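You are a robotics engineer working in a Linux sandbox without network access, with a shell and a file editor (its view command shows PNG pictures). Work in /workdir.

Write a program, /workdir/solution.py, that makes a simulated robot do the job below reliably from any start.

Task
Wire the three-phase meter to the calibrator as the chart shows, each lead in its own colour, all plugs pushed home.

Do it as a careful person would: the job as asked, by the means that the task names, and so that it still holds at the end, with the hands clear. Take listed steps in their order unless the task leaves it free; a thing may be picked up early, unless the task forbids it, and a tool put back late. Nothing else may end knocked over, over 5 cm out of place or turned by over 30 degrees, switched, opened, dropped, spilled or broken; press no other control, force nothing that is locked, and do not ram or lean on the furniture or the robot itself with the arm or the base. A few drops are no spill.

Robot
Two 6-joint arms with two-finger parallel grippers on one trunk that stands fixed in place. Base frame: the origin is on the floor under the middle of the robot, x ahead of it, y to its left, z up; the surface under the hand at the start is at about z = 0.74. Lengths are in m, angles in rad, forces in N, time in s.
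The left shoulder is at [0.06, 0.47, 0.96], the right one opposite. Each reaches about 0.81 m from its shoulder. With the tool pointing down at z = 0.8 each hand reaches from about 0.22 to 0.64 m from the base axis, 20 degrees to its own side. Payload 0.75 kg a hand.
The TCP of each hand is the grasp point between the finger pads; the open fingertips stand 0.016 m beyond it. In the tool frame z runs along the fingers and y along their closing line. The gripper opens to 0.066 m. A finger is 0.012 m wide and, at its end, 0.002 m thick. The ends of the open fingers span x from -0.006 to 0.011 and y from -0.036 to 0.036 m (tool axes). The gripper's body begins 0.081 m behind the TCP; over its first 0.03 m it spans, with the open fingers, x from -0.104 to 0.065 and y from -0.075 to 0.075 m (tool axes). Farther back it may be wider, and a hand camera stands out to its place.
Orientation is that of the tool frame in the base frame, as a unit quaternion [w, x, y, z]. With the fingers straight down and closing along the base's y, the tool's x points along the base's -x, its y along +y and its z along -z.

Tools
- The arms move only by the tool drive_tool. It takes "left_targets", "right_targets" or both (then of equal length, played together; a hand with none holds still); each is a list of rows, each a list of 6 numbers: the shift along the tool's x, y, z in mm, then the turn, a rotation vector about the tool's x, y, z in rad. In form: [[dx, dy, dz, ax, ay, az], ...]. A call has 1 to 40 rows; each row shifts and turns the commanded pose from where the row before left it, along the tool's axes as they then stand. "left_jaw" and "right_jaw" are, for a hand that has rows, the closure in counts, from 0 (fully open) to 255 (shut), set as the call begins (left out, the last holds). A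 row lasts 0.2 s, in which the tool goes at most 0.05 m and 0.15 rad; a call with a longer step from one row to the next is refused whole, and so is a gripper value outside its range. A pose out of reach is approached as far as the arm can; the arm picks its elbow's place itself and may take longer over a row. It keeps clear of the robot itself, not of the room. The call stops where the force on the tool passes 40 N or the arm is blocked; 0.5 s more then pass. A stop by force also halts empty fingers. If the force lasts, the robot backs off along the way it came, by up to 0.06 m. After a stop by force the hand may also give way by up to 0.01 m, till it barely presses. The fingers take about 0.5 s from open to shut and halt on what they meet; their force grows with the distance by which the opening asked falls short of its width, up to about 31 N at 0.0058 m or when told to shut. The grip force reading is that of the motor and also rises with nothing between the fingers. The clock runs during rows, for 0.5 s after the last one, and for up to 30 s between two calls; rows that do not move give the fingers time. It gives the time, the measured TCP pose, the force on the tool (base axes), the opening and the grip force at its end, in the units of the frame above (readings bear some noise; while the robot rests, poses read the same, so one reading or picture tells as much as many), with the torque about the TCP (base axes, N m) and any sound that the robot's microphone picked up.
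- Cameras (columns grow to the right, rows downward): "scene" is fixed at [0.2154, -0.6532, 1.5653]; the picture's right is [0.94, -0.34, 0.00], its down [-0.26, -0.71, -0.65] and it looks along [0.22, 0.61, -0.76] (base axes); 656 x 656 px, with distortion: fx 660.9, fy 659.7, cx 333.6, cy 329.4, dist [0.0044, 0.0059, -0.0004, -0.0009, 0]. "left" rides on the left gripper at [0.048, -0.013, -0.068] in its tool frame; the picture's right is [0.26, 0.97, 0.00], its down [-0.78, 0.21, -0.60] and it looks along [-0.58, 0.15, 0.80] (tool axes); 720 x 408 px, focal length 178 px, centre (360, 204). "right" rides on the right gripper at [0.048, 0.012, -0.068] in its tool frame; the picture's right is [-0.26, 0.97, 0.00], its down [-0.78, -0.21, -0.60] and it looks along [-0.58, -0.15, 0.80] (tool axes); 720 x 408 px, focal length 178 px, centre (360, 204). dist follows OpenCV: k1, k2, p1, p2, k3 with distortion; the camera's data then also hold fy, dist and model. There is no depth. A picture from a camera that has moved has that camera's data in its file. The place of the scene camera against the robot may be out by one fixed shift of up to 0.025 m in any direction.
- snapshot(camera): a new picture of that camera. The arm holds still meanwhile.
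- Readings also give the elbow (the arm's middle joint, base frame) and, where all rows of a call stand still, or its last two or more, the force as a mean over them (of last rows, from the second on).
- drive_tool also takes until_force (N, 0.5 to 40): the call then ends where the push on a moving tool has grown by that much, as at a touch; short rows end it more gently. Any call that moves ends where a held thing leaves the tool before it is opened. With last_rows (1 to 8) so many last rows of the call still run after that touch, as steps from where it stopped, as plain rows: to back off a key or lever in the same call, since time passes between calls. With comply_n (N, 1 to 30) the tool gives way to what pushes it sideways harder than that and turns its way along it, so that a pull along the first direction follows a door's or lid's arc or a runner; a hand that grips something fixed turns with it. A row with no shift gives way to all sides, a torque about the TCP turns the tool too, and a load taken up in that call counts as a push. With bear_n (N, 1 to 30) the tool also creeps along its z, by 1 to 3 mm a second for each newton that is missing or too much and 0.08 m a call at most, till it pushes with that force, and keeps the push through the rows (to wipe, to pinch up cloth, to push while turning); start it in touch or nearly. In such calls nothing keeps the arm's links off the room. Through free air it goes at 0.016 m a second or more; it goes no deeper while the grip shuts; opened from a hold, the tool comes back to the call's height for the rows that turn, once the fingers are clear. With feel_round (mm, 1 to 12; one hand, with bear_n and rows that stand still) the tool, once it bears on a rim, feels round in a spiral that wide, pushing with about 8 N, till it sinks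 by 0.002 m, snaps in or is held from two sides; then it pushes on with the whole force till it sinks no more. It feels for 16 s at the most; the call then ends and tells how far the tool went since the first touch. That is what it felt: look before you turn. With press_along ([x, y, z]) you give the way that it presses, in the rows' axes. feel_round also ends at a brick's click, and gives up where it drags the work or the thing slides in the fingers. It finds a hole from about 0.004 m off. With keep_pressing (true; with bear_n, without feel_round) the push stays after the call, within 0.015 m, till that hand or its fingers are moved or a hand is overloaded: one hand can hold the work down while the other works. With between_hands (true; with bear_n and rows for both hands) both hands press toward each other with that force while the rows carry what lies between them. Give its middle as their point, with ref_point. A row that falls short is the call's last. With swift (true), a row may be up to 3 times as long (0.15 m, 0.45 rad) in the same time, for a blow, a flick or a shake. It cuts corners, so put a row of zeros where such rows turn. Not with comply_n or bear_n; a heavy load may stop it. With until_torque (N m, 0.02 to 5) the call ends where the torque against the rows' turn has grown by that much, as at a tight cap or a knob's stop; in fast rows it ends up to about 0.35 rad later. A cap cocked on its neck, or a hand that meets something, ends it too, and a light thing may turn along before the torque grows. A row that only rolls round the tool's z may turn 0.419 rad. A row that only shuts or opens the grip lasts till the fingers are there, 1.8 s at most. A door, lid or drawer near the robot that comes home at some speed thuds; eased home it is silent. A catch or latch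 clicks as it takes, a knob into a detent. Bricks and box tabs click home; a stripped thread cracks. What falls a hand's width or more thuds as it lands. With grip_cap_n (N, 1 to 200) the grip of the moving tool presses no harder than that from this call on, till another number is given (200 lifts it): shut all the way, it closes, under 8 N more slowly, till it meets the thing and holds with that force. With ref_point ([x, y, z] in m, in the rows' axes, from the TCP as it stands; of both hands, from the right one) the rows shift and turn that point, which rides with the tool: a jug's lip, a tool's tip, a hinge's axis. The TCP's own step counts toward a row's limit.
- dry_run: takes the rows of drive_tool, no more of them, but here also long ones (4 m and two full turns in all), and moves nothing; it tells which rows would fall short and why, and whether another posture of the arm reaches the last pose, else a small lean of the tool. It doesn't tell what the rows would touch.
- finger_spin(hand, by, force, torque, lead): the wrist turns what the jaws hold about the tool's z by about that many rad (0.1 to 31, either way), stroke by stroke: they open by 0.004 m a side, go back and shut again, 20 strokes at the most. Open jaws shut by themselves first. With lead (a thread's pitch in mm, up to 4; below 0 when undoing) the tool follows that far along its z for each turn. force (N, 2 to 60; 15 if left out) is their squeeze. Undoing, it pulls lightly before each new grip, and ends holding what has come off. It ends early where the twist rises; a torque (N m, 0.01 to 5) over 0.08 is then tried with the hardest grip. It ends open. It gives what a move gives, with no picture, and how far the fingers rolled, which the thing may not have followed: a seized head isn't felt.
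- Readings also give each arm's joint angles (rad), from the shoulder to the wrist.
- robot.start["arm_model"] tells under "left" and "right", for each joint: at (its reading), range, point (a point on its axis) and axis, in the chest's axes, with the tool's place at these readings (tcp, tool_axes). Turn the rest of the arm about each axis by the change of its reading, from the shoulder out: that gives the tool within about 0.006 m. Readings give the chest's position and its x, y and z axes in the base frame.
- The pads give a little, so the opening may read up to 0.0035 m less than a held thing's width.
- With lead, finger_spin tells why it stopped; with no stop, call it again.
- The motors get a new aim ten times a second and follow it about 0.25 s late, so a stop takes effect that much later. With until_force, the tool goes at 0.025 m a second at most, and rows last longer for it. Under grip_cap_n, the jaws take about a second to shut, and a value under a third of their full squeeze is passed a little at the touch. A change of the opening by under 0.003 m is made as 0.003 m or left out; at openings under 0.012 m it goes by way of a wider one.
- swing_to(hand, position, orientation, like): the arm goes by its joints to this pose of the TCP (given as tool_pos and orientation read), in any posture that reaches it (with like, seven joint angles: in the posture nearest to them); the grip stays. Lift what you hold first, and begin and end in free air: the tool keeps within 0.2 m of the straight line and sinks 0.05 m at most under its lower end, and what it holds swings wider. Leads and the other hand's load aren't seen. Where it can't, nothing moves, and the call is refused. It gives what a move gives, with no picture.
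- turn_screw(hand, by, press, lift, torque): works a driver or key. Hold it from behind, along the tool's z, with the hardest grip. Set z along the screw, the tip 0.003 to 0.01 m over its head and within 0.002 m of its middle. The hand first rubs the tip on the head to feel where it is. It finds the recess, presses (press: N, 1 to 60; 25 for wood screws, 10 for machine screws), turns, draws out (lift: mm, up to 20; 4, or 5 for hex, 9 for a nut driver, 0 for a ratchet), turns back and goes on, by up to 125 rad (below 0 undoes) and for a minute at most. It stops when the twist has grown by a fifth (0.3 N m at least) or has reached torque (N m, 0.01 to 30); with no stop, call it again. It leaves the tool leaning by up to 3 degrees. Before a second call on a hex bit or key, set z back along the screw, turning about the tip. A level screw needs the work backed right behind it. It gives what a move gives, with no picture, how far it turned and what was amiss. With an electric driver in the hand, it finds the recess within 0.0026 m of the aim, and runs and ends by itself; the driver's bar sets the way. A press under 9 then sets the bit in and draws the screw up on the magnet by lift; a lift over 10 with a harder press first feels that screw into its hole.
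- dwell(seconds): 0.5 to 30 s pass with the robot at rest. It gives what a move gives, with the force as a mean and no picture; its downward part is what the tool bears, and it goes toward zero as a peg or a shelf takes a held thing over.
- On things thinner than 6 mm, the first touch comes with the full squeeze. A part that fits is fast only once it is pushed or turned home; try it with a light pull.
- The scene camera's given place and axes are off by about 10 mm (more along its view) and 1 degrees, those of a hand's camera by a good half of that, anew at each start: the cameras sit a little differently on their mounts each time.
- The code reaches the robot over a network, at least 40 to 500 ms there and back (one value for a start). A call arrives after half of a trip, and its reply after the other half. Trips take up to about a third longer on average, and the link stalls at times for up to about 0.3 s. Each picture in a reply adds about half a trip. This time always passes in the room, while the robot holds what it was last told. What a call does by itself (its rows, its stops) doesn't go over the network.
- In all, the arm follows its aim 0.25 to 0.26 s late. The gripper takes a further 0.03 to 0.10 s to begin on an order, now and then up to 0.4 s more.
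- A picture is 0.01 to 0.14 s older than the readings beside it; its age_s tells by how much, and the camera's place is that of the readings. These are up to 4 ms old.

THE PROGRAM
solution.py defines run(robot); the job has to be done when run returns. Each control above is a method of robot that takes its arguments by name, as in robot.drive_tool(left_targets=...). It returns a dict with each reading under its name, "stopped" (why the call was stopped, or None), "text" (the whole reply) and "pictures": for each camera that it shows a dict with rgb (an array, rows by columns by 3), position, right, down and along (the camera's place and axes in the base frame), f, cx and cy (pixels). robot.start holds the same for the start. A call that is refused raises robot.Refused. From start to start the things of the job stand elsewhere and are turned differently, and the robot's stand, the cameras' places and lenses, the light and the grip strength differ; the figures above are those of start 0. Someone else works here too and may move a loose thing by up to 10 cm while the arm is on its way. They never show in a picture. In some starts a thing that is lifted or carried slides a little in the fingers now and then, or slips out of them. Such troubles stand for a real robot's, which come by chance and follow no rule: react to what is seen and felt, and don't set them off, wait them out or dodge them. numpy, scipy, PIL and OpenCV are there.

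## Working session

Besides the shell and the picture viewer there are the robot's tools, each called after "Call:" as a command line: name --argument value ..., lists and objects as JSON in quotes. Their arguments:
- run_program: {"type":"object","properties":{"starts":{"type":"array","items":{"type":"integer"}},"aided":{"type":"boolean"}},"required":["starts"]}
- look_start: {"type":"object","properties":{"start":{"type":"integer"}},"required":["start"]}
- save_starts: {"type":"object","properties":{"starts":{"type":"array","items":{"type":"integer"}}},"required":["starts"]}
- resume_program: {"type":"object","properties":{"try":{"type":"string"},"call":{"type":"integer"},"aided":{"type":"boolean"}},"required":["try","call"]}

Start 0 reads:
time_s: 0.0
left_tool_pos: [0.3321, 0.1201, 1.0275]
left_orientation: [-0.007, 0.002, 1.0, 0.008]
left_wrist_force: [-0.9, 0.3, -0.4]
left_wrist_torque: [0.03, -0.02, -0.01]
left_grip_width: 0.0661
left_gripper_force: 0.1
left_joint angles: [0.909, 0.307, 0.0, 1.265, 0.002, 1.592, 0.906]
left_elbow: [0.151, 0.354, 1.228]
right_tool_pos: [0.3298, -0.1251, 1.0292]
right_orientation: [-0.007, -0.003, 1.0, -0.009]
right_wrist_force: [-0.2, 0.2, -0.4]
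right_wrist_torque: [0.0, -0.03, 0.0]
right_grip_width: 0.0661
right_gripper_force: 0.1
right_joint angles: [0.906, 0.288, 0.0, 1.29, 0.002, 1.587, 0.899]
right_elbow: [0.1479, -0.3581, 1.2311]
chest position: [0.0, -0.0, 0.96]
chest axes: [[1.0, 0.0004, 0.0], [-0.0004, 1.0, 0.0], [0.0, 0.0, 1.0]]
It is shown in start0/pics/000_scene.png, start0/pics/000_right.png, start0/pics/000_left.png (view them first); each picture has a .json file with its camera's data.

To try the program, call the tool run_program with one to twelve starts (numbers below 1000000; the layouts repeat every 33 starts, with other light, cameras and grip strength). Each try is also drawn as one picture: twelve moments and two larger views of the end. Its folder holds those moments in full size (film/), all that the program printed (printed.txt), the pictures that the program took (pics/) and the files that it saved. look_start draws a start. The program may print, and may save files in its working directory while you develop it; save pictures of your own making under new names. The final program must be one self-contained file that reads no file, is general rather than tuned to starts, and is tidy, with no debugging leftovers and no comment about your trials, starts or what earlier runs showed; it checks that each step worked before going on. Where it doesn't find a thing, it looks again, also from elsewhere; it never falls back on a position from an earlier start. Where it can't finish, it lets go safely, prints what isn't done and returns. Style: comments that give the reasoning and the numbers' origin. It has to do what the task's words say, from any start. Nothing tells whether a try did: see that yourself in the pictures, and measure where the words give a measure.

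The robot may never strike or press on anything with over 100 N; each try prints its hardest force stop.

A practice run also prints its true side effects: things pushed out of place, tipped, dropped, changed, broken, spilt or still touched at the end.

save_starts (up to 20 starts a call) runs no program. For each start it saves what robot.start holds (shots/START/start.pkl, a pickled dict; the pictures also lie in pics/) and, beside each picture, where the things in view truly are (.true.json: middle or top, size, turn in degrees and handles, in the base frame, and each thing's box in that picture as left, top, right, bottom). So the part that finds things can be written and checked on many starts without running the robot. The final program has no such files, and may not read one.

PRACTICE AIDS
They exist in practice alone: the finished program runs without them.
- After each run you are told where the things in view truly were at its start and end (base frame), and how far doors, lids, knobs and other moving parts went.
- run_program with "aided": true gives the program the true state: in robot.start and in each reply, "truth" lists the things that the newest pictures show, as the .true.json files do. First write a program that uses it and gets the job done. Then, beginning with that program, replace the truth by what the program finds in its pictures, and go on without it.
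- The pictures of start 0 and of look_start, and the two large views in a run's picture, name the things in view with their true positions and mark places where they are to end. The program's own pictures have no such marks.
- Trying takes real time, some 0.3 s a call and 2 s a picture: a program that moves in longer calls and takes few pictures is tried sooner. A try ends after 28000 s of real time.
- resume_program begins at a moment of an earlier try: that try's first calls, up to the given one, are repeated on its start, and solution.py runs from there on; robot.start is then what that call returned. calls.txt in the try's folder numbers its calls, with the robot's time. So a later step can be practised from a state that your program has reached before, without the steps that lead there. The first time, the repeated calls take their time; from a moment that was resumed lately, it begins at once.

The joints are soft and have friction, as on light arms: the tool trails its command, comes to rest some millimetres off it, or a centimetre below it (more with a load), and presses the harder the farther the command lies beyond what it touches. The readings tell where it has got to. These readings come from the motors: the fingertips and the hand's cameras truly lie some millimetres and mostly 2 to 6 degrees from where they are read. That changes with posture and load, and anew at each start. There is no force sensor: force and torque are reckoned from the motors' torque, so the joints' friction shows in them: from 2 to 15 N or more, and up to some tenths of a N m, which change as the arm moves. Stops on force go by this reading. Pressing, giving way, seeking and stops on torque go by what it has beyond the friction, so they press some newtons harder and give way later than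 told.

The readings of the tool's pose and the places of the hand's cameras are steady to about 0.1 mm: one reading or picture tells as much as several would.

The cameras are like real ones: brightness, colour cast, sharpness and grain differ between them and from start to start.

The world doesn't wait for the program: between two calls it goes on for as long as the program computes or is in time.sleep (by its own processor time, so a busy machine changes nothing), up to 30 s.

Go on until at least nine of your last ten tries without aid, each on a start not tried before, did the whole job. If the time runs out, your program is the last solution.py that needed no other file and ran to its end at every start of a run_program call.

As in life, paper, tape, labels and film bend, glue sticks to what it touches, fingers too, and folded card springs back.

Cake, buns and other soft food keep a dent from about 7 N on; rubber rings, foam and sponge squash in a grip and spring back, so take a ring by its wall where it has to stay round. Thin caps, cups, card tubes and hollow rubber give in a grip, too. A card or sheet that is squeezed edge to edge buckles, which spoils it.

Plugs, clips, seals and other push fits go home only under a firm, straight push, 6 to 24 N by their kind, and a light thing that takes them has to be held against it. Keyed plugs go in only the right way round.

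```bash
cd /workdir && ls -laR . | head -50 && cat start0/pics/*.json && nproc && free -g && python3 -c "import cv2, scipy, numpy; print(cv2.__version__, scipy.__version__, numpy.__version__)"
```

```text
.:
total 16
drwxr-xr-x  4 agent agent 4096 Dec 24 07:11 .
drwxr-xr-x 22 root  root  4096 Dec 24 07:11 ..
drwxr-xr-x  2 agent agent 4096 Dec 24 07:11 pics
drwxr-xr-x  3 agent agent 4096 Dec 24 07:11 start0

./pics:
total 8
drwxr-xr-x 2 agent agent 4096 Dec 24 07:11 .
drwxr-xr-x 4 agent agent 4096 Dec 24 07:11 ..

./start0:
total 12
drwxr-xr-x 3 agent agent 4096 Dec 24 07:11 .
drwxr-xr-x 4 agent agent 4096 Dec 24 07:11 ..
drwxr-xr-x 2 agent agent 4096 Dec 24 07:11 pics

./start0/pics:
total 1400
drwxr-xr-x 2 agent agent   4096 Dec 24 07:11 .
drwxr-xr-x 3 agent agent   4096 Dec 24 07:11 ..
-rw-r--r-- 1 agent agent    197 Jan  1  1970 000_left.json
-rw-r--r-- 1 agent agent 396557 Jan  1  1970 000_left.png
-rw-r--r-- 1 agent agent    200 Jan  1  1970 000_right.json
-rw-r--r-- 1 agent agent 397673 Jan  1  1970 000_right.png
-rw-r--r-- 1 agent agent    277 Jan  1  1970 000_scene.json
-rw-r--r-- 1 agent agent 614221 Jan  1  1970 000_scene.png
{"position": [0.2852, 0.1058, 1.0958], "right": [-0.2533, 0.9671, 0.0211], "down": [0.7838, 0.1925, 0.5906], "along": [0.567, 0.1661, -0.8068], "f": 178.1, "cx": 360.0, "cy": 204.0, "age_s": 0.111}{"position": [0.2837, -0.1117, 1.098], "right": [0.2486, 0.9685, -0.0178], "down": [0.7848, -0.1907, 0.5898], "along": [0.5678, -0.1605, -0.8074], "f": 178.1, "cx": 360.0, "cy": 204.0, "age_s": 0.111}{"position": [0.2154, -0.6532, 1.5653], "right": [0.9399, -0.3413, 0.0], "down": [-0.2581, -0.7108, -0.6544], "along": [0.2234, 0.615, -0.7562], "f": 660.9, "cx": 333.6, "cy": 329.4, "fy": 659.7, "dist": [0.0044, 0.0059, -0.0004, -0.0009, 0], "model":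 "radial", "age_s": 0.088}2
               total        used        free      shared  buff/cache   available
Mem:               3           0           3           0           0           3
Swap:              0           0           0
4.12.0 1.16.1 2.3.5
```

View /workdir/start0/pics/000_scene.png

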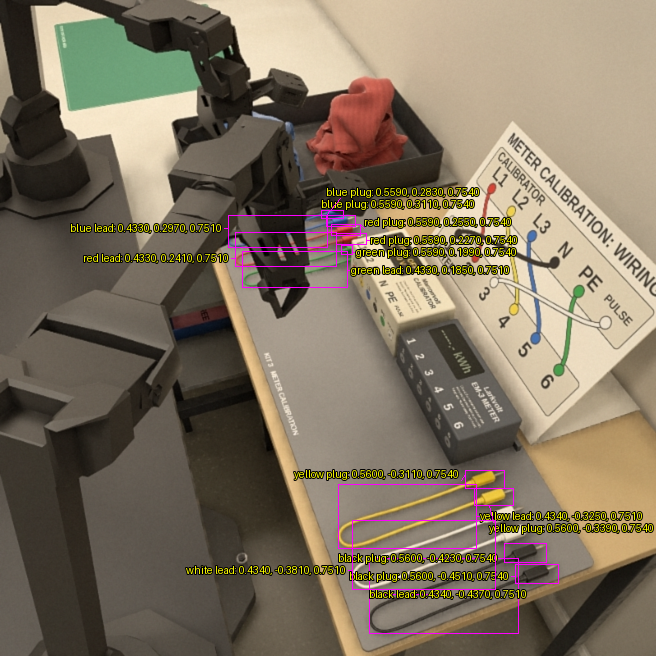

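View /workdir/start0/pics/000_right.png

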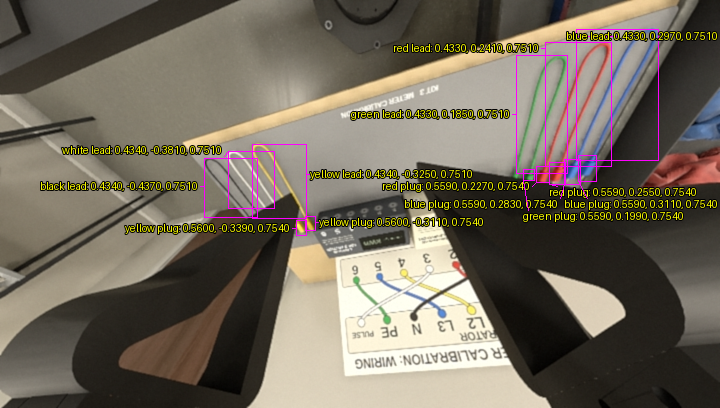

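View /workdir/start0/pics/000_left.png

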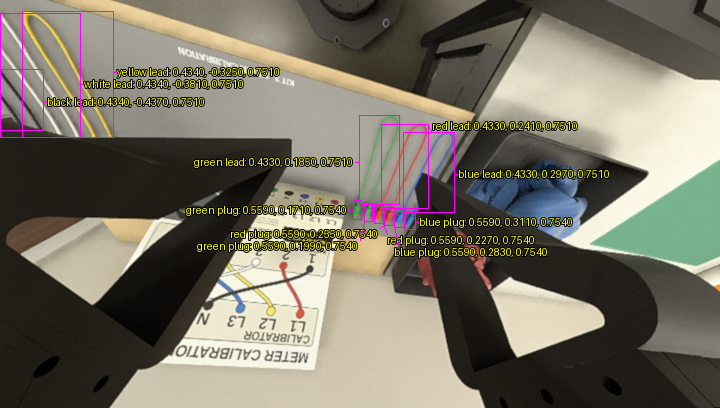

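Call:
save_starts --starts '[0,1,2,3,4,5,6,7,8,9,10,11,12,13,14,15,16,17,18,19]'

```text
shots/0: start.pkl, pics/000_scene.true.json, pics/000_right.true.json, pics/000_left.true.json
shots/1: start.pkl, pics/000_scene.true.json, pics/000_right.true.json, pics/000_left.true.json
shots/2: start.pkl, pics/000_scene.true.json, pics/000_right.true.json, pics/000_left.true.json
shots/3: start.pkl, pics/000_scene.true.json, pics/000_right.true.json, pics/000_left.true.json
shots/4: start.pkl, pics/000_scene.true.json, pics/000_right.true.json, pics/000_left.true.json
shots/5: start.pkl, pics/000_scene.true.json, pics/000_right.true.json, pics/000_left.true.json
shots/6: start.pkl, pics/000_scene.true.json, pics/000_right.true.json, pics/000_left.true.json
shots/7: start.pkl, pics/000_scene.true.json, pics/000_right.true.json, pics/000_left.true.json
shots/8: start.pkl, pics/000_scene.true.json, pics/000_right.true.json, pics/000_left.true.json
shots/9: start.pkl, pics/000_scene.true.json, pics/000_right.true.json, pics/000_left.true.json
shots/10: start.pkl, pics/000_scene.true.json, pics/000_right.true.json, pics/000_left.true.json
shots/11: start.pkl, pics/000_scene.true.json, pics/000_right.true.json, pics/000_left.true.json
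shots/12: start.pkl, pics/000_scene.true.json, pics/000_right.true.json, pics/000_left.true.json
shots/13: start.pkl, pics/000_scene.true.json, pics/000_right.true.json, pics/000_left.true.json
shots/14: start.pkl, pics/000_scene.true.json, pics/000_right.true.json, pics/000_left.true.json
shots/15: start.pkl, pics/000_scene.true.json, pics/000_right.true.json, pics/000_left.true.json
shots/16: start.pkl, pics/000_scene.true.json, pics/000_right.true.json, pics/000_left.true.json
shots/17: start.pkl, pics/000_scene.true.json, pics/000_right.true.json, pics/000_left.true.json
shots/18: start.pkl, pics/000_scene.true.json, pics/000_right.true.json, pics/000_left.true.json
shots/19: start.pkl, pics/000_scene.true.json, pics/000_right.true.json, pics/000_left.true.json
```

```bash
cd /workdir && ls -R shots/0 && python3 -c "
import pickle, json, pprint
s=pickle.load(open('shots/0/start.pkl','rb'))
for k,v in s.items():
    if k=='pictures':
        for c,p in v.items():
            print(c,{kk:(vv if kk!='rgb' else vv.shape) for kk,vv in p.items()})
    else: print(k, v)
"; cat shots/0/pics/000_scene.true.json
```

```text
shots/0:
pics
start.pkl

shots/0/pics:
000_left.json
000_left.png
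000_left.true.json
000_right.json
000_right.png
000_right.true.json
000_scene.json
000_scene.png
000_scene.true.json
stopped None
text time_s: 0.0
left_tool_pos: [0.3321, 0.1201, 1.0275]
left_orientation: [-0.007, 0.002, 1.0, 0.008]
left_wrist_force: [-0.9, 0.3, -0.4]
left_wrist_torque: [0.03, -0.02, -0.01]
left_grip_width: 0.0661
left_gripper_force: 0.1
left_joint angles: [0.909, 0.307, 0.0, 1.265, 0.002, 1.592, 0.906]
left_elbow: [0.151, 0.354, 1.228]
right_tool_pos: [0.3298, -0.1251, 1.0292]
right_orientation: [-0.007, -0.003, 1.0, -0.009]
right_wrist_force: [-0.2, 0.2, -0.4]
right_wrist_torque: [0.0, -0.03, 0.0]
right_grip_width: 0.0661
right_gripper_force: 0.1
right_joint angles: [0.906, 0.288, 0.0, 1.29, 0.002, 1.587, 0.899]
right_elbow: [0.1479, -0.3581, 1.2311]
chest position: [0.0, -0.0, 0.96]
chest axes: [[1.0, 0.0004, 0.0], [-0.0004, 1.0, 0.0], [0.0, 0.0, 1.0]]
time_s 0.0
left_tool_pos [0.3321, 0.1201, 1.0275]
left_orientation [-0.007, 0.002, 1.0, 0.008]
left_wrist_force [-0.9, 0.3, -0.4]
left_wrist_torque [0.03, -0.02, -0.01]
left_grip_width 0.0661
left_gripper_force 0.1
left_joint angles [0.909, 0.307, 0.0, 1.265, 0.002, 1.592, 0.906]
left_elbow [0.151, 0.354, 1.228]
right_tool_pos [0.3298, -0.1251, 1.0292]
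right_orientation [-0.007, -0.003, 1.0, -0.009]
right_wrist_force [-0.2, 0.2, -0.4]
right_wrist_torque [0.0, -0.03, 0.0]
right_grip_width 0.0661
right_gripper_force 0.1
right_joint angles [0.906, 0.288, 0.0, 1.29, 0.002, 1.587, 0.899]
right_elbow [0.1479, -0.3581, 1.2311]
chest position [0.0, -0.0, 0.96]
chest axes [[1.0, 0.0004, 0.0], [-0.0004, 1.0, 0.0], [0.0, 0.0, 1.0]]
scene {'position': array([ 0.2154, -0.6532,  1.5653]), 'right': array([ 0.9399, -0.3413,  0.    ]), 'down': array([-0.2581, -0.7108, -0.6544]), 'along': array([ 0.2234,  0.615 , -0.7562]), 'f': 660.9, 'cx': 333.6, 'cy': 329.4, 'fy': 659.7, 'dist': array([ 0.0044,  0.0059, -0.0004, -0.0009,  0.    ]), 'model': 'radial', 'age_s': 0.088, 'rgb': (656, 656, 3)}
right {'position': array([ 0.2837, -0.1117,  1.098 ]), 'right': array([ 0.2486,  0.9685, -0.0178]), 'down': array([ 0.7848, -0.1907,  0.5898]), 'along': array([ 0.5678, -0.1605, -0.8074]), 'f': 178.1, 'cx': 360.0, 'cy': 204.0, 'age_s': 0.111, 'rgb': (408, 720, 3)}
left {'position': array([0.2852, 0.1058, 1.0958]), 'right': array([-0.2533,  0.9671,  0.0211]), 'down': array([0.7838, 0.1925, 0.5906]), 'along': array([ 0.567 ,  0.1661, -0.8068]), 'f': 178.1, 'cx': 360.0, 'cy': 204.0, 'age_s': 0.111, 'rgb': (408, 720, 3)}
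arm_model {'left': {'at': [0.90967, 0.30788, 0.0, 1.26449, 0.00105, 1.59104, 0.90513], 'range': [[-3.05433, 3.05433], [-1.81514, 1.22173], [0.0, 0.0], [0.03491, 3.10669], [-3.05433, 3.05433], [-1.8326, 2.19911], [-3.05433, 3.05433]], 'point': [[0.06, 0.47, -0.048], [0.06, 0.47, 0.0], [0.06, 0.47, 0.0], [0.1507, 0.3534, 0.2678], [0.2735, 0.1956, 0.2675], [0.3349, 0.1167, 0.2673], [0.3334, 0.1184, 0.1626]], 'axis': [[0.0, 0.0, -1.0], [0.7893, 0.614, 0.0], [0.0, 0.0, 0.0], [0.7893, 0.614, 0.0], [-0.614, 0.7893, 0.0016], [0.7893, 0.614, -0.0011], [0.0143, -0.0166, 0.9998]], 'slides': [False, False, False, False, False, False, False], 'tcp': [0.3321, 0.12, 0.0676], 'tool_axes': [[-0.9999, 0.0035, 0.0136], [0.0038, 0.9999, 0.0165], [-0.0135, 0.0166, -0.9998]]}, 'right': {'at': [0.90617, 0.28711, 0.0, 1.29067, 0.00105, 1.58598, 0.89867], 'range': [[-3.05433, 3.05433], [-1.81514, 1.22173], [0.0, 0.0], [0.03491, 3.10669], [-3.05433, 3.05433], [-1.8326, 2.19911], [-3.05433, 3.05433]], 'point': [[0.06, -0.47, -0.0481], [0.06, -0.47, 0.0], [0.06, -0.47, 0.0], [0.1476, -0.3582, 0.2709], [0.271, -0.2008, 0.2695], [0.3327, -0.122, 0.2688], [0.3311, -0.1238, 0.1641]], 'axis': [[0.0, 0.0, 1.0], [-0.7871, 0.6168, 0.0], [0.0, 0.0, 0.0], [-0.7871, 0.6168, 0.0], [0.6168, 0.7871, -0.0069], [-0.7871, 0.6168, 0.0011], [-0.0145, -0.0167, -0.9998]], 'slides': [False, False, False, False, False, False, False], 'tcp': [0.3298, -0.1254, 0.0691], 'tool_axes': [[-0.9999, -0.0065, 0.0138], [-0.0068, 0.9998, -0.0166], [-0.0137, -0.0167, -0.9998]]}}
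{"time_s": 0.0, "things": [{"name": "red lead", "centre": [0.433, 0.241, 0.751], "corners": [[0.34, 0.247, 0.75], [0.34, 0.235, 0.75], [0.53, 0.227, 0.754], [0.53, 0.255, 0.754]], "top_z": 0.754, "box": [235, 232, 336, 266]}, {"name": "red plug", "centre": [0.559, 0.255, 0.754], "size": [0.013, 0.013, 0.059], "yaw": -90.0, "tilt": 90, "foot_top_z": [0.748, 0.761], "box": [331, 224, 360, 235]}, {"name": "red plug", "centre": [0.559, 0.227, 0.754], "size": [0.013, 0.013, 0.059], "yaw": -90.0, "tilt": 90, "foot_top_z": [0.748, 0.761], "box": [336, 233, 366, 244]}, {"name": "yellow lead", "centre": [0.434, -0.325, 0.751], "corners": [[0.34, -0.319, 0.75], [0.34, -0.331, 0.75], [0.53, -0.339, 0.754], [0.53, -0.311, 0.754]], "top_z": 0.754, "box": [338, 484, 476, 548]}, {"name": "yellow plug", "centre": [0.56, -0.311, 0.754], "size": [0.013, 0.013, 0.059], "yaw": -90.0, "tilt": 90, "foot_top_z": [0.748, 0.761], "box": [465, 470, 504, 488]}, {"name": "yellow plug", "centre": [0.56, -0.339, 0.754], "size": [0.013, 0.013, 0.059], "yaw": -90.0, "tilt": 90, "foot_top_z": [0.748, 0.761], "box": [474, 488, 513, 505]}, {"name": "blue lead", "centre": [0.433, 0.297, 0.751], "corners": [[0.34, 0.303, 0.75], [0.34, 0.291, 0.75], [0.53, 0.283, 0.754], [0.53, 0.311, 0.754]], "top_z": 0.754, "box": [228, 215, 327, 247]}, {"name": "blue plug", "centre": [0.559, 0.311, 0.754], "size": [0.013, 0.013, 0.059], "yaw": -90.0, "tilt": 90, "foot_top_z": [0.748, 0.761], "box": [321, 210, 343, 218]}, {"name": "blue plug", "centre": [0.559, 0.283, 0.754], "size": [0.013, 0.013, 0.059], "yaw": -90.0, "tilt": 90, "foot_top_z": [0.748, 0.761], "box": [326, 215, 355, 226]}, {"name": "black lead", "centre": [0.434, -0.437, 0.751], "corners": [[0.34, -0.431, 0.75], [0.34, -0.443, 0.75], [0.53, -0.451, 0.754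], [0.53, -0.423, 0.754]], "top_z": 0.754, "box": [369, 558, 518, 633]}, {"name": "black plug", "centre": [0.56, -0.423, 0.754], "size": [0.013, 0.013, 0.059], "yaw": -90.0, "tilt": 90, "foot_top_z": [0.748, 0.761], "box": [504, 543, 546, 562]}, {"name": "black plug", "centre": [0.56, -0.451, 0.754], "size": [0.013, 0.013, 0.059], "yaw": -90.0, "tilt": 90, "foot_top_z": [0.748, 0.761], "box": [515, 564, 558, 583]}, {"name": "green lead", "centre": [0.433, 0.185, 0.751], "corners": [[0.34, 0.191, 0.75], [0.34, 0.179, 0.75], [0.53, 0.171, 0.754], [0.53, 0.199, 0.754]], "top_z": 0.754, "box": [242, 251, 347, 287]}, {"name": "green plug", "centre": [0.559, 0.199, 0.754], "size": [0.013, 0.013, 0.059], "yaw": -90.0, "tilt": 90, "foot_top_z": [0.748, 0.761], "box": [341, 245, 352, 254]}, {"name": "green plug", "centre": [0.559, 0.171, 0.754], "size": [0.013, 0.013, 0.059], "yaw": -90.0, "tilt": 90, "foot_top_z": [0.748, 0.761]}, {"name": "white lead", "centre": [0.434, -0.381, 0.751], "corners": [[0.34, -0.375, 0.75], [0.34, -0.387, 0.75], [0.53, -0.395, 0.754], [0.53, -0.367, 0.754]], "top_z": 0.754, "box": [352, 520, 495, 589]}]}
```

```bash
cd /workdir && mkdir -p tmp && python3 -c "
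from PIL import Image
import numpy as np
for g in range(5):
    ims=[Image.open(f'shots/{i}/pics/000_scene.png').convert('RGB') for i in range(g*4,g*4+4)]
    print([im.size for im in ims])
    W=max(im.size[0] for im in ims);H=max(im.size[1] for im in ims)
    o=Image.new('RGB',(2*W,2*H))
    for k,im in enumerate(ims): o.paste(im,((k%2)*W,(k//2)*H))
    o.save(f'tmp/m{g}.png')
"; cat shots/0/pics/000_left.true.json; echo;  cat shots/0/pics/000_right.true.json; python3 - <<'E'
import json
names=set()
for i in range(20):
    for c in ['scene','left','right']:
        for t in json.load(open(f'/workdir/shots/{i}/pics/000_{c}.true.json'))['things']: names.add(t['name'])
print(names)
E
```

```text
[(656, 656), (656, 656), (656, 656), (656, 656)]
[(656, 656), (656, 656), (656, 656), (656, 656)]
[(656, 656), (656, 656), (656, 656), (656, 656)]
[(656, 656), (656, 656), (656, 656), (656, 656)]
[(656, 656), (656, 656), (656, 656), (656, 656)]
{"time_s": 0.0, "things": [{"name": "red lead", "centre": [0.433, 0.241, 0.751], "corners": [[0.34, 0.247, 0.75], [0.34, 0.235, 0.75], [0.53, 0.227, 0.754], [0.53, 0.255, 0.754]], "top_z": 0.754, "box": [381, 124, 428, 208]}, {"name": "red plug", "centre": [0.559, 0.255, 0.754], "size": [0.013, 0.013, 0.059], "yaw": -90.0, "tilt": 90, "foot_top_z": [0.748, 0.761], "box": [384, 207, 394, 225]}, {"name": "red plug", "centre": [0.559, 0.227, 0.754], "size": [0.013, 0.013, 0.059], "yaw": -90.0, "tilt": 90, "foot_top_z": [0.748, 0.761], "box": [374, 205, 383, 223]}, {"name": "yellow lead", "centre": [0.434, -0.325, 0.751], "corners": [[0.34, -0.319, 0.75], [0.34, -0.331, 0.75], [0.53, -0.339, 0.754], [0.53, -0.311, 0.754]], "top_z": 0.754, "box": [22, 11, 113, 137]}, {"name": "yellow plug", "centre": [0.56, -0.311, 0.754], "size": [0.013, 0.013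, 0.059], "yaw": -90.0, "tilt": 90, "foot_top_z": [0.748, 0.761]}, {"name": "yellow plug", "centre": [0.56, -0.339, 0.754], "size": [0.013, 0.013, 0.059], "yaw": -90.0, "tilt": 90, "foot_top_z": [0.748, 0.761]}, {"name": "blue lead", "centre": [0.433, 0.297, 0.751], "corners": [[0.34, 0.303, 0.75], [0.34, 0.291, 0.75], [0.53, 0.283, 0.754], [0.53, 0.311, 0.754]], "top_z": 0.754, "box": [403, 132, 454, 212]}, {"name": "blue plug", "centre": [0.559, 0.311, 0.754], "size": [0.013, 0.013, 0.059], "yaw": -90.0, "tilt": 90, "foot_top_z": [0.748, 0.761], "box": [404, 212, 415, 229]}, {"name": "blue plug", "centre": [0.559, 0.283, 0.754], "size": [0.013, 0.013, 0.059], "yaw": -90.0, "tilt": 90, "foot_top_z": [0.748, 0.761], "box": [394, 209, 405, 227]}, {"name": "black lead", "centre": [0.434, -0.437, 0.751], "corners": [[0.34, -0.431, 0.75], [0.34, -0.443, 0.75], [0.53, -0.451, 0.754], [0.53, -0.423, 0.754]], "top_z": 0.754, "box": [0, 69, 43, 130]}, {"name": "black plug", "centre": [0.56, -0.423, 0.754], "size": [0.013, 0.013, 0.059], "yaw": -90.0, "tilt": 90, "foot_top_z": [0.748, 0.761]}, {"name": "black plug", "centre": [0.56, -0.451, 0.754], "size": [0.013, 0.013, 0.059], "yaw": -90.0, "tilt": 90, "foot_top_z": [0.748, 0.761]}, {"name": "green lead", "centre": [0.433, 0.185, 0.751], "corners": [[0.34, 0.191, 0.75], [0.34, 0.179, 0.75], [0.53, 0.171, 0.754], [0.53, 0.199, 0.754]], "top_z": 0.754, "box": [359, 115, 399, 204]}, {"name": "green plug", "centre": [0.559, 0.199, 0.754], "size": [0.013, 0.013, 0.059], "yaw": -90.0, "tilt": 90, "foot_top_z": [0.748, 0.761], "box": [364, 203, 372, 221]}, {"name": "green plug", "centre": [0.559, 0.171, 0.754], "size": [0.013, 0.013, 0.059], "yaw": -90.0, "tilt": 90, "foot_top_z": [0.748, 0.761], "box": [353, 200, 361, 219]}, {"name":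 "white lead", "centre": [0.434, -0.381, 0.751], "corners": [[0.34, -0.375, 0.75], [0.34, -0.387, 0.75], [0.53, -0.395, 0.754], [0.53, -0.367, 0.754]], "top_z": 0.754, "box": [0, 13, 80, 137]}]}
{"time_s": 0.0, "things": [{"name": "red lead", "centre": [0.433, 0.241, 0.751], "corners": [[0.34, 0.247, 0.75], [0.34, 0.235, 0.75], [0.53, 0.227, 0.754], [0.53, 0.255, 0.754]], "top_z": 0.754, "box": [545, 42, 611, 166]}, {"name": "red plug", "centre": [0.559, 0.255, 0.754], "size": [0.013, 0.013, 0.059], "yaw": -90.0, "tilt": 90, "foot_top_z": [0.748, 0.761], "box": [549, 162, 565, 184]}, {"name": "red plug", "centre": [0.559, 0.227, 0.754], "size": [0.013, 0.013, 0.059], "yaw": -90.0, "tilt": 90, "foot_top_z": [0.748, 0.761], "box": [536, 166, 549, 182]}, {"name": "yellow lead", "centre": [0.434, -0.325, 0.751], "corners": [[0.34, -0.319, 0.75], [0.34, -0.331, 0.75], [0.53, -0.339, 0.754], [0.53, -0.311, 0.754]], "top_z": 0.754, "box": [252, 144, 306, 218]}, {"name": "yellow plug", "centre": [0.56, -0.311, 0.754], "size": [0.013, 0.013, 0.059], "yaw": -90.0, "tilt": 90, "foot_top_z": [0.748, 0.761], "box": [305, 216, 315, 230]}, {"name": "yellow plug", "centre": [0.56, -0.339, 0.754], "size": [0.013, 0.013, 0.059], "yaw": -90.0, "tilt": 90, "foot_top_z": [0.748, 0.761], "box": [296, 220, 306, 235]}, {"name": "blue lead", "centre": [0.433, 0.297, 0.751], "corners": [[0.34, 0.303, 0.75], [0.34, 0.291, 0.75], [0.53, 0.283, 0.754], [0.53, 0.311, 0.754]], "top_z": 0.754, "box": [576, 29, 658, 160]}, {"name": "blue plug", "centre": [0.559, 0.311, 0.754], "size": [0.013, 0.013, 0.059], "yaw": -90.0, "tilt": 90, "foot_top_z": [0.748, 0.761], "box": [578, 155, 596, 181]}, {"name": "blue plug", "centre": [0.559, 0.283, 0.754], "size": [0.013, 0.013, 0.059], "yaw": -90.0, "tilt": 90, "foot_top_z":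 [0.748, 0.761], "box": [564, 159, 580, 184]}, {"name": "black lead", "centre": [0.434, -0.437, 0.751], "corners": [[0.34, -0.431, 0.75], [0.34, -0.443, 0.75], [0.53, -0.451, 0.754], [0.53, -0.423, 0.754]], "top_z": 0.754, "box": [204, 158, 257, 217]}, {"name": "black plug", "centre": [0.56, -0.423, 0.754], "size": [0.013, 0.013, 0.059], "yaw": -90.0, "tilt": 90, "foot_top_z": [0.748, 0.761]}, {"name": "black plug", "centre": [0.56, -0.451, 0.754], "size": [0.013, 0.013, 0.059], "yaw": -90.0, "tilt": 90, "foot_top_z": [0.748, 0.761]}, {"name": "green lead", "centre": [0.433, 0.185, 0.751], "corners": [[0.34, 0.191, 0.75], [0.34, 0.179, 0.75], [0.53, 0.171, 0.754], [0.53, 0.199, 0.754]], "top_z": 0.754, "box": [516, 55, 567, 173]}, {"name": "green plug", "centre": [0.559, 0.199, 0.754], "size": [0.013, 0.013, 0.059], "yaw": -90.0, "tilt": 90, "foot_top_z": [0.748, 0.761], "box": [523, 169, 534, 180]}, {"name": "green plug", "centre": [0.559, 0.171, 0.754], "size": [0.013, 0.013, 0.059], "yaw": -90.0, "tilt": 90, "foot_top_z": [0.748, 0.761]}, {"name": "white lead", "centre": [0.434, -0.381, 0.751], "corners": [[0.34, -0.375, 0.75], [0.34, -0.387, 0.75], [0.53, -0.395, 0.754], [0.53, -0.367, 0.754]], "top_z": 0.754, "box": [228, 151, 274, 208]}]}{'blue plug', 'black lead', 'black plug', 'white lead', 'red lead', 'blue lead', 'red plug', 'yellow lead', 'green plug', 'yellow plug', 'green lead'}
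```

Call:
save_starts --starts '[20,21,22,23,24,25,26,27,28,29,30,31,32]'

```text
shots/20: start.pkl, pics/000_scene.true.json, pics/000_right.true.json, pics/000_left.true.json
shots/21: start.pkl, pics/000_scene.true.json, pics/000_right.true.json, pics/000_left.true.json
shots/22: start.pkl, pics/000_scene.true.json, pics/000_right.true.json, pics/000_left.true.json
shots/23: start.pkl, pics/000_scene.true.json, pics/000_right.true.json, pics/000_left.true.json
shots/24: start.pkl, pics/000_scene.true.json, pics/000_right.true.json, pics/000_left.true.json
shots/25: start.pkl, pics/000_scene.true.json, pics/000_right.true.json, pics/000_left.true.json
shots/26: start.pkl, pics/000_scene.true.json, pics/000_right.true.json, pics/000_left.true.json
shots/27: start.pkl, pics/000_scene.true.json, pics/000_right.true.json, pics/000_left.true.json
shots/28: start.pkl, pics/000_scene.true.json, pics/000_right.true.json, pics/000_left.true.json
shots/29: start.pkl, pics/000_scene.true.json, pics/000_right.true.json, pics/000_left.true.json
shots/30: start.pkl, pics/000_scene.true.json, pics/000_right.true.json, pics/000_left.true.json
shots/31: start.pkl, pics/000_scene.true.json, pics/000_right.true.json, pics/000_left.true.json
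shots/32: start.pkl, pics/000_scene.true.json, pics/000_right.true.json, pics/000_left.true.json
```

View /workdir/tmp/m0.png

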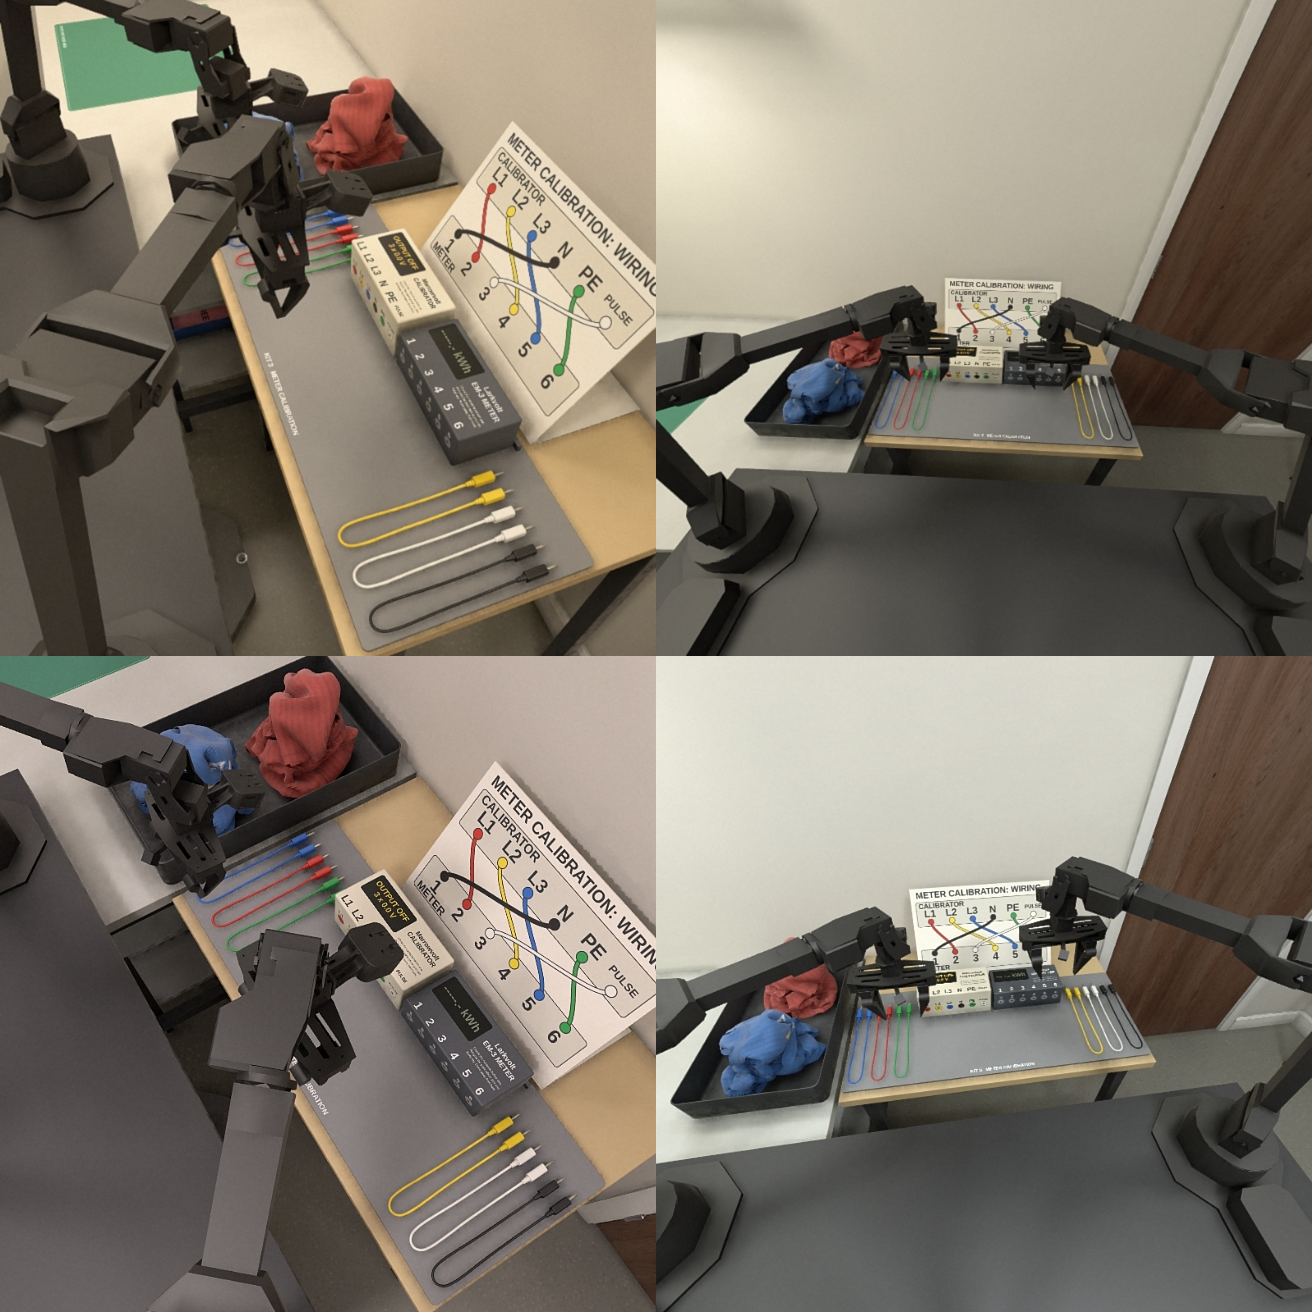

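View /workdir/tmp/m1.png

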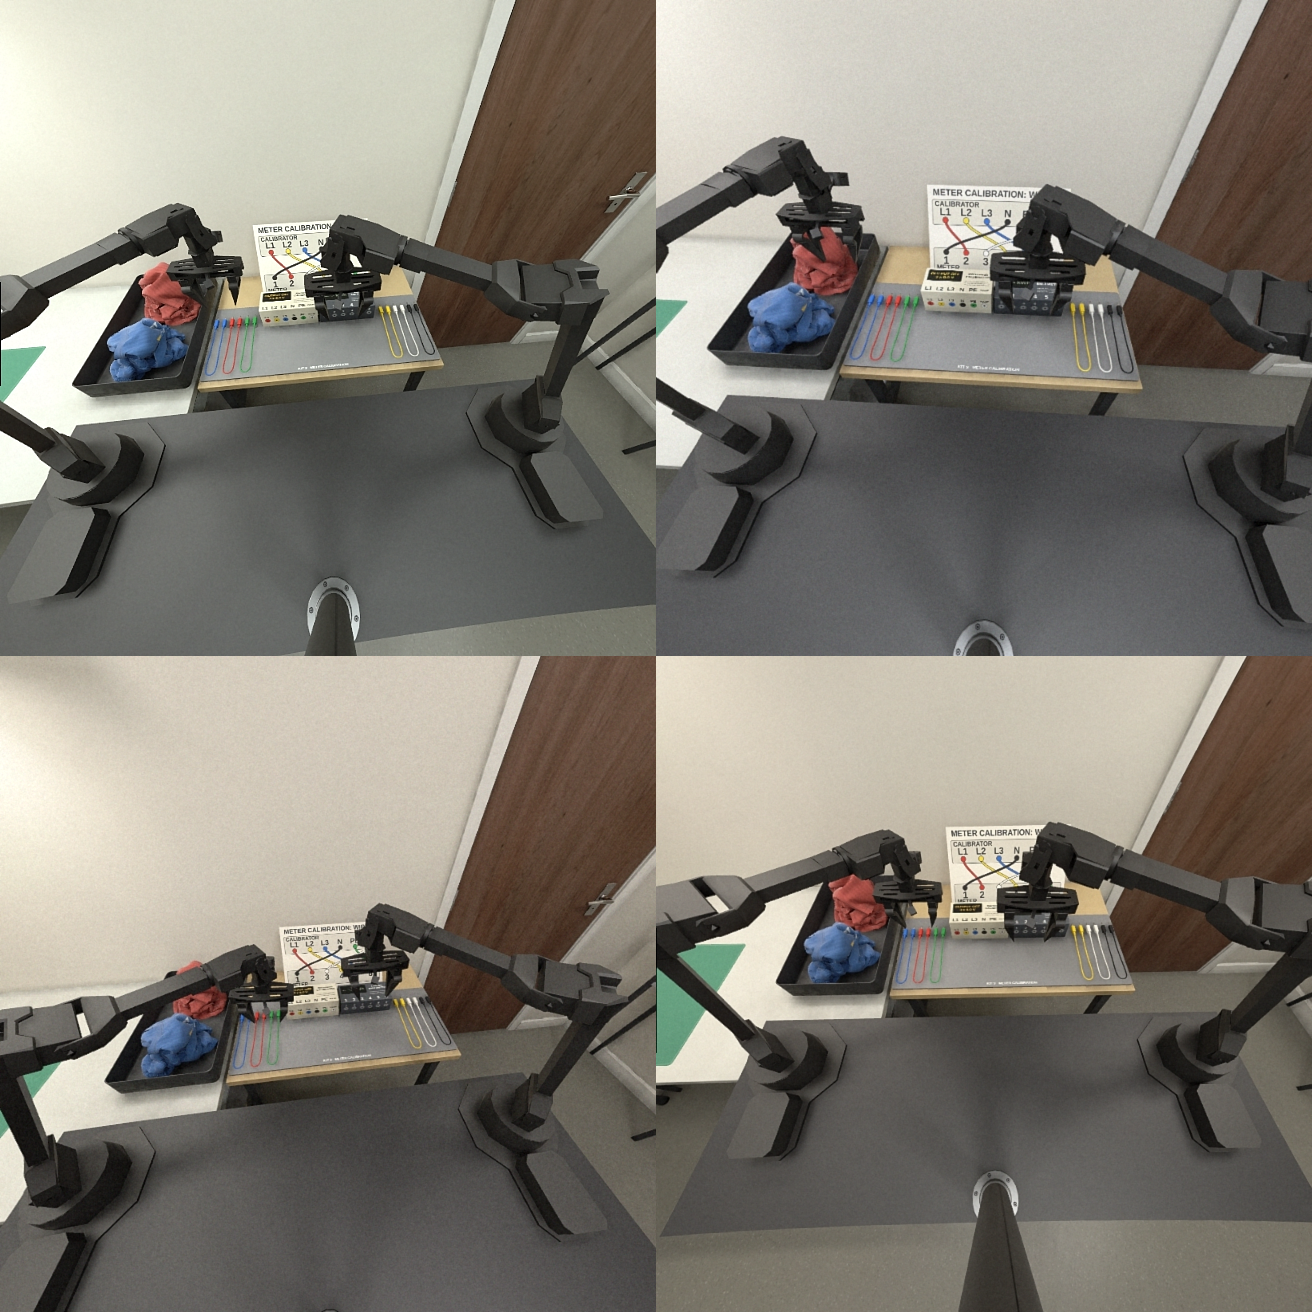

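```bash
cd /workdir && python3 - <<'E'
import json, pickle, numpy as np
np.set_printoptions(precision=3,suppress=True,linewidth=200)
for i in range(33):
    T={}
    for c in ['scene','left','right']:
        for t in json.load(open(f'/workdir/shots/{i}/pics/000_{c}.true.json'))['things']:
            T[(t['name'],tuple(t['centre']))]=t
    s=pickle.load(open(f'shots/{i}/start.pkl','rb'))
    L={k[0]:v for k,v in T.items() if 'lead' in k[0]}
    order=sorted(L,key=lambda n:-L[n]['centre'][1])
    yaw=[v['yaw'] for k,v in T.items() if 'plug' in k[0]]
    b=np.array(L[order[0]]['centre']);e=np.array(L[order[-1]]['centre'])
    p=s['pictures']
    print(i,[o.split()[0][:3] for o in order],b,e,round(np.linalg.norm(b-e),3),np.round([min(yaw),max(yaw)],1),'cam',p['scene']['position'],p['scene']['f'],p['left']['f'],p['right']['f'],p['left']['rgb'].shape, 'dist' in p['left'], s['left_tool_pos'], s['right_tool_pos'], s['chest position'])
E
```

```text
0 ['blu', 'red', 'gre', 'yel', 'whi', 'bla'] [0.433 0.297 0.751] [ 0.434 -0.437  0.751] 0.734 [-90. -90.] cam [ 0.215 -0.653  1.565] 660.9 178.1 178.1 (408, 720, 3) False [0.3321, 0.1201, 1.0275] [0.3298, -0.1251, 1.0292] [0.0, -0.0, 0.96]
1 ['blu', 'red', 'gre', 'yel', 'whi', 'bla'] [0.434 0.347 0.751] [ 0.434 -0.387  0.751] 0.734 [-90. -90.] cam [-0.091  0.006  1.49 ] 275.8 178.1 178.1 (408, 720, 3) False [0.313, 0.165, 1.0359] [0.3346, -0.1118, 0.9937] [-0.0002, -0.0, 0.9598]
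2 ['blu', 'red', 'gre', 'yel', 'whi', 'bla'] [0.433 0.247 0.751] [ 0.434 -0.487  0.751] 0.734 [-90. -90.] cam [ 0.229 -0.393  1.757] 665.0 178.1 178.1 (408, 720, 3) False [0.3259, 0.1374, 0.9941] [0.3043, -0.1807, 1.1095] [0.0001, -0.0001, 0.9601]
3 ['blu', 'red', 'gre', 'yel', 'whi', 'bla'] [0.434 0.247 0.751] [ 0.434 -0.487  0.751] 0.734 [-90. -90.] cam [-0.099 -0.015  1.48 ] 329.8 178.1 178.1 (408, 720, 3) False [0.3424, 0.0872, 0.9935] [0.3529, -0.2233, 1.052] [-0.0, -0.0, 0.9599]
4 ['blu', 'red', 'gre', 'yel', 'whi', 'bla'] [0.434 0.347 0.751] [ 0.434 -0.387  0.751] 0.734 [-90. -90.] cam [-0.104 -0.01   1.472] 260.4 178.1 178.1 (408, 720, 3) False [0.3606, 0.2118, 1.0477] [0.2774, -0.0788, 1.061] [0.0001, -0.0002, 0.9601]
5 ['blu', 'red', 'gre', 'yel', 'whi', 'bla'] [0.433 0.397 0.751] [ 0.434 -0.337  0.751] 0.734 [-90. -90.] cam [-0.107  0.007  1.468] 327.4 178.1 178.1 (408, 720, 3) False [0.3999, 0.345, 1.0611] [0.282, -0.0586, 1.0569] [0.0002, -0.0001, 0.9602]
6 ['blu', 'red', 'gre', 'yel', 'whi', 'bla'] [0.434 0.247 0.751] [ 0.434 -0.487  0.751] 0.734 [-90. -90.] cam [-0.097 -0.012  1.482] 244.2 178.1 178.1 (408, 720, 3) False [0.3376, 0.1036, 0.9934] [0.3145, -0.1613, 1.0739] [0.0001, -0.0001, 0.96]
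7 ['blu', 'red', 'gre', 'yel', 'whi', 'bla'] [0.434 0.297 0.751] [ 0.434 -0.437  0.751] 0.734 [-90. -90.] cam [-0.117 -0.003  1.458] 260.9 178.1 178.1 (408, 720, 3) False [0.374, 0.1859, 0.9944] [0.2744, -0.0912, 1.0522] [0.0001, 0.0, 0.96]
8 ['blu', 'red', 'gre', 'yel', 'whi', 'bla'] [0.433 0.347 0.751] [ 0.434 -0.387  0.751] 0.734 [-90. -90.] cam [-0.1    0.001  1.477] 308.3 178.1 178.1 (408, 720, 3) False [0.2955, 0.7469, 1.0714] [0.2759, -0.0866, 1.0508] [-0.0001, -0.0002, 0.9598]
9 ['blu', 'red', 'gre', 'yel', 'whi', 'bla'] [0.433 0.397 0.751] [ 0.434 -0.337  0.751] 0.734 [-90. -90.] cam [-0.105  0.002  1.471] 337.7 178.1 178.1 (408, 720, 3) False [0.3643, 0.3037, 1.1104] [0.2833, -0.0507, 1.0527] [-0.0001, 0.0, 0.9601]
10 ['blu', 'red', 'gre', 'yel', 'whi', 'bla'] [0.434 0.247 0.751] [ 0.434 -0.487  0.751] 0.734 [-90. -90.] cam [-0.108 -0.022  1.469] 334.3 178.1 178.1 (408, 720, 3) False [0.3221, 0.1472, 1.0462] [0.3127, -0.1651, 1.1081] [-0.0, -0.0, 0.9598]
11 ['blu', 'red', 'gre', 'yel', 'whi', 'bla'] [0.434 0.297 0.751] [ 0.434 -0.437  0.751] 0.734 [-90. -90.] cam [-0.093 -0.006  1.488] 273.1 178.1 178.1 (408, 720, 3) False [0.3093, 0.1729, 1.0867] [0.3693, -0.1936, 1.0286] [0.0, -0.0001, 0.96]
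12 ['blu', 'red', 'gre', 'yel', 'whi', 'bla'] [0.433 0.397 0.751] [ 0.434 -0.337  0.751] 0.734 [-90. -90.] cam [-0.102  0.006  1.475] 303.1 178.1 178.1 (408, 720, 3) False [0.3545, 0.2224, 1.0656] [0.2829, -0.0534, 1.0461] [-0.0004, -0.0002, 0.9601]
13 ['blu', 'red', 'gre', 'yel', 'whi', 'bla'] [0.434 0.247 0.751] [ 0.434 -0.487  0.751] 0.734 [-90. -90.] cam [-0.091 -0.015  1.492] 252.7 178.1 178.1 (408, 720, 3) False [0.3367, 0.1055, 0.9937] [0.313, -0.1639, 1.0563] [0.0001, -0.0, 0.9599]
14 ['blu', 'red', 'gre', 'yel', 'whi', 'bla'] [0.434 0.297 0.751] [ 0.434 -0.437  0.751] 0.734 [-90. -90.] cam [-0.097 -0.009  1.481] 298.2 178.1 178.1 (408, 720, 3) False [0.3786, 0.1754, 0.9943] [0.3255, -0.1374, 1.0309] [0.0001, 0.0001, 0.96]
15 ['blu', 'red', 'gre', 'yel', 'whi', 'bla'] [0.434 0.247 0.751] [ 0.434 -0.487  0.751] 0.734 [-90. -90.] cam [-0.115 -0.025  1.463] 303.5 178.1 178.1 (408, 720, 3) False [0.3411, 0.0896, 0.9935] [0.2975, -0.1922, 1.0838] [0.0001, 0.0001, 0.9598]
16 ['blu', 'red', 'gre', 'yel', 'whi', 'bla'] [0.433 0.297 0.751] [ 0.434 -0.437  0.751] 0.734 [-90. -90.] cam [-0.117 -0.002  1.458] 273.7 178.1 178.1 (408, 720, 3) False [0.3623, 0.2082, 1.0429] [0.3302, -0.1235, 0.9945] [-0.0, -0.0, 0.96]
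17 ['blu', 'red', 'gre', 'yel', 'whi', 'bla'] [0.434 0.247 0.751] [ 0.434 -0.487  0.751] 0.734 [-90. -90.] cam [-0.102 -0.014  1.475] 333.8 178.1 178.1 (408, 720, 3) False [0.3446, 0.6964, 1.0627] [0.323, -0.1432, 1.0343] [-0.0001, -0.0, 0.96]
18 ['blu', 'red', 'gre', 'yel', 'whi', 'bla'] [0.434 0.297 0.751] [ 0.434 -0.437  0.751] 0.734 [-90. -90.] cam [-0.109 -0.003  1.466] 250.7 178.1 178.1 (408, 720, 3) False [0.325, 0.1386, 0.9944] [0.2759, -0.0846, 1.0659] [-0.0001, -0.0, 0.96]
19 ['blu', 'red', 'gre', 'yel', 'whi', 'bla'] [0.433 0.247 0.751] [ 0.434 -0.487  0.751] 0.734 [-90. -90.] cam [-0.119 -0.019  1.458] 310.2 178.1 178.1 (408, 720, 3) False [0.3319, 0.122, 0.9937] [0.3067, -0.1761, 1.0952] [-0.0001, 0.0001, 0.96]
20 ['blu', 'red', 'gre', 'yel', 'whi', 'bla'] [0.434 0.297 0.751] [ 0.434 -0.437  0.751] 0.734 [-90. -90.] cam [-0.095 -0.014  1.486] 334.8 178.1 178.1 (408, 720, 3) False [0.3244, 0.1392, 1.0175] [0.3234, -0.1417, 1.0312] [0.0, -0.0001, 0.96]
21 ['blu', 'red', 'gre', 'yel', 'whi', 'bla'] [0.434 0.247 0.751] [ 0.434 -0.487  0.751] 0.734 [-90. -90.] cam [-0.116 -0.01   1.46 ] 294.6 178.1 178.1 (408, 720, 3) False [0.3227, 0.1445, 0.9946] [0.3155, -0.1601, 1.0969] [-0.0002, -0.0001, 0.9598]
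22 ['blu', 'red', 'gre', 'yel', 'whi', 'bla'] [0.433 0.297 0.751] [ 0.434 -0.437  0.751] 0.734 [-90. -90.] cam [-0.09  -0.004  1.493] 252.5 178.1 178.1 (408, 720, 3) False [0.3222, 0.1454, 0.9938] [0.3321, -0.1193, 1.0212] [-0.0, 0.0, 0.9602]
23 ['blu', 'red', 'gre', 'yel', 'whi', 'bla'] [0.434 0.247 0.751] [ 0.434 -0.487  0.751] 0.734 [-90. -90.] cam [-0.11  -0.017  1.466] 278.9 178.1 178.1 (408, 720, 3) False [0.3221, 0.1454, 1.0209] [0.3219, -0.1455, 1.022] [0.0001, -0.0001, 0.96]
24 ['blu', 'red', 'gre', 'yel', 'whi', 'bla'] [0.434 0.297 0.751] [ 0.434 -0.437  0.751] 0.734 [-90. -90.] cam [-0.11  -0.012  1.465] 300.6 178.1 178.1 (408, 720, 3) False [0.323, 0.1444, 1.0281] [0.3155, -0.1579, 1.0248] [0.0001, -0.0001, 0.9599]
25 ['blu', 'red', 'gre', 'yel', 'whi', 'bla'] [0.434 0.297 0.751] [ 0.434 -0.437  0.751] 0.734 [-90. -90.] cam [-0.119 -0.02   1.458] 249.8 178.1 178.1 (408, 720, 3) False [0.3247, 0.1407, 1.0304] [0.3315, -0.1214, 1.0514] [0.0001, 0.0001, 0.96]
26 ['blu', 'red', 'gre', 'yel', 'whi', 'bla'] [0.434 0.297 0.751] [ 0.434 -0.437  0.751] 0.734 [-90. -90.] cam [-0.09  -0.008  1.493] 264.0 178.1 178.1 (408, 720, 3) False [0.3295, 0.1274, 0.9935] [0.3252, -0.1381, 1.0256] [0.0001, 0.0, 0.96]
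27 ['blu', 'red', 'gre', 'yel', 'whi', 'bla'] [0.434 0.297 0.751] [ 0.434 -0.437  0.751] 0.734 [-90. -90.] cam [-0.119  0.001  1.456] 264.2 178.1 178.1 (408, 720, 3) False [0.2623, 0.1237, 1.0736] [0.3231, -0.1416, 0.9943] [0.0001, -0.0001, 0.9601]
28 ['blu', 'red', 'gre', 'yel', 'whi', 'bla'] [0.434 0.297 0.751] [ 0.434 -0.437  0.751] 0.734 [-90. -90.] cam [-0.119 -0.009  1.457] 271.0 178.1 178.1 (408, 720, 3) False [0.3762, 0.1817, 0.9946] [0.3188, -0.1528, 1.0504] [0.0001, 0.0, 0.96]
29 ['blu', 'red', 'gre', 'yel', 'whi', 'bla'] [0.433 0.297 0.751] [ 0.434 -0.437  0.751] 0.734 [-90. -90.] cam [-0.1   -0.006  1.478] 325.3 178.1 178.1 (408, 720, 3) False [0.3219, 0.1448, 0.9948] [0.2747, -0.0904, 1.0745] [0.0, -0.0001, 0.9599]
30 ['blu', 'red', 'gre', 'yel', 'whi', 'bla'] [0.433 0.297 0.751] [ 0.434 -0.437  0.751] 0.734 [-90. -90.] cam [-0.117 -0.013  1.459] 312.9 178.1 178.1 (408, 720, 3) False [0.3094, 0.1723, 1.1134] [0.3785, -0.1744, 0.994] [-0.0001, -0.0001, 0.96]
31 ['blu', 'red', 'gre', 'yel', 'whi', 'bla'] [0.434 0.297 0.751] [ 0.434 -0.437  0.751] 0.734 [-90. -90.] cam [-0.114 -0.009  1.462] 264.7 178.1 178.1 (408, 720, 3) False [0.3693, 0.1947, 0.9943] [0.2596, -0.1273, 1.0999] [-0.0002, 0.0001, 0.9599]
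32 ['blu', 'red', 'gre', 'yel', 'whi', 'bla'] [0.434 0.297 0.751] [ 0.434 -0.437  0.751] 0.734 [-90. -90.] cam [-0.099 -0.006  1.478] 309.4 178.1 178.1 (408, 720, 3) False [0.2708, 0.1023, 1.0625] [0.3236, -0.1409, 1.0523] [0.0001, 0.0, 0.9601]
```

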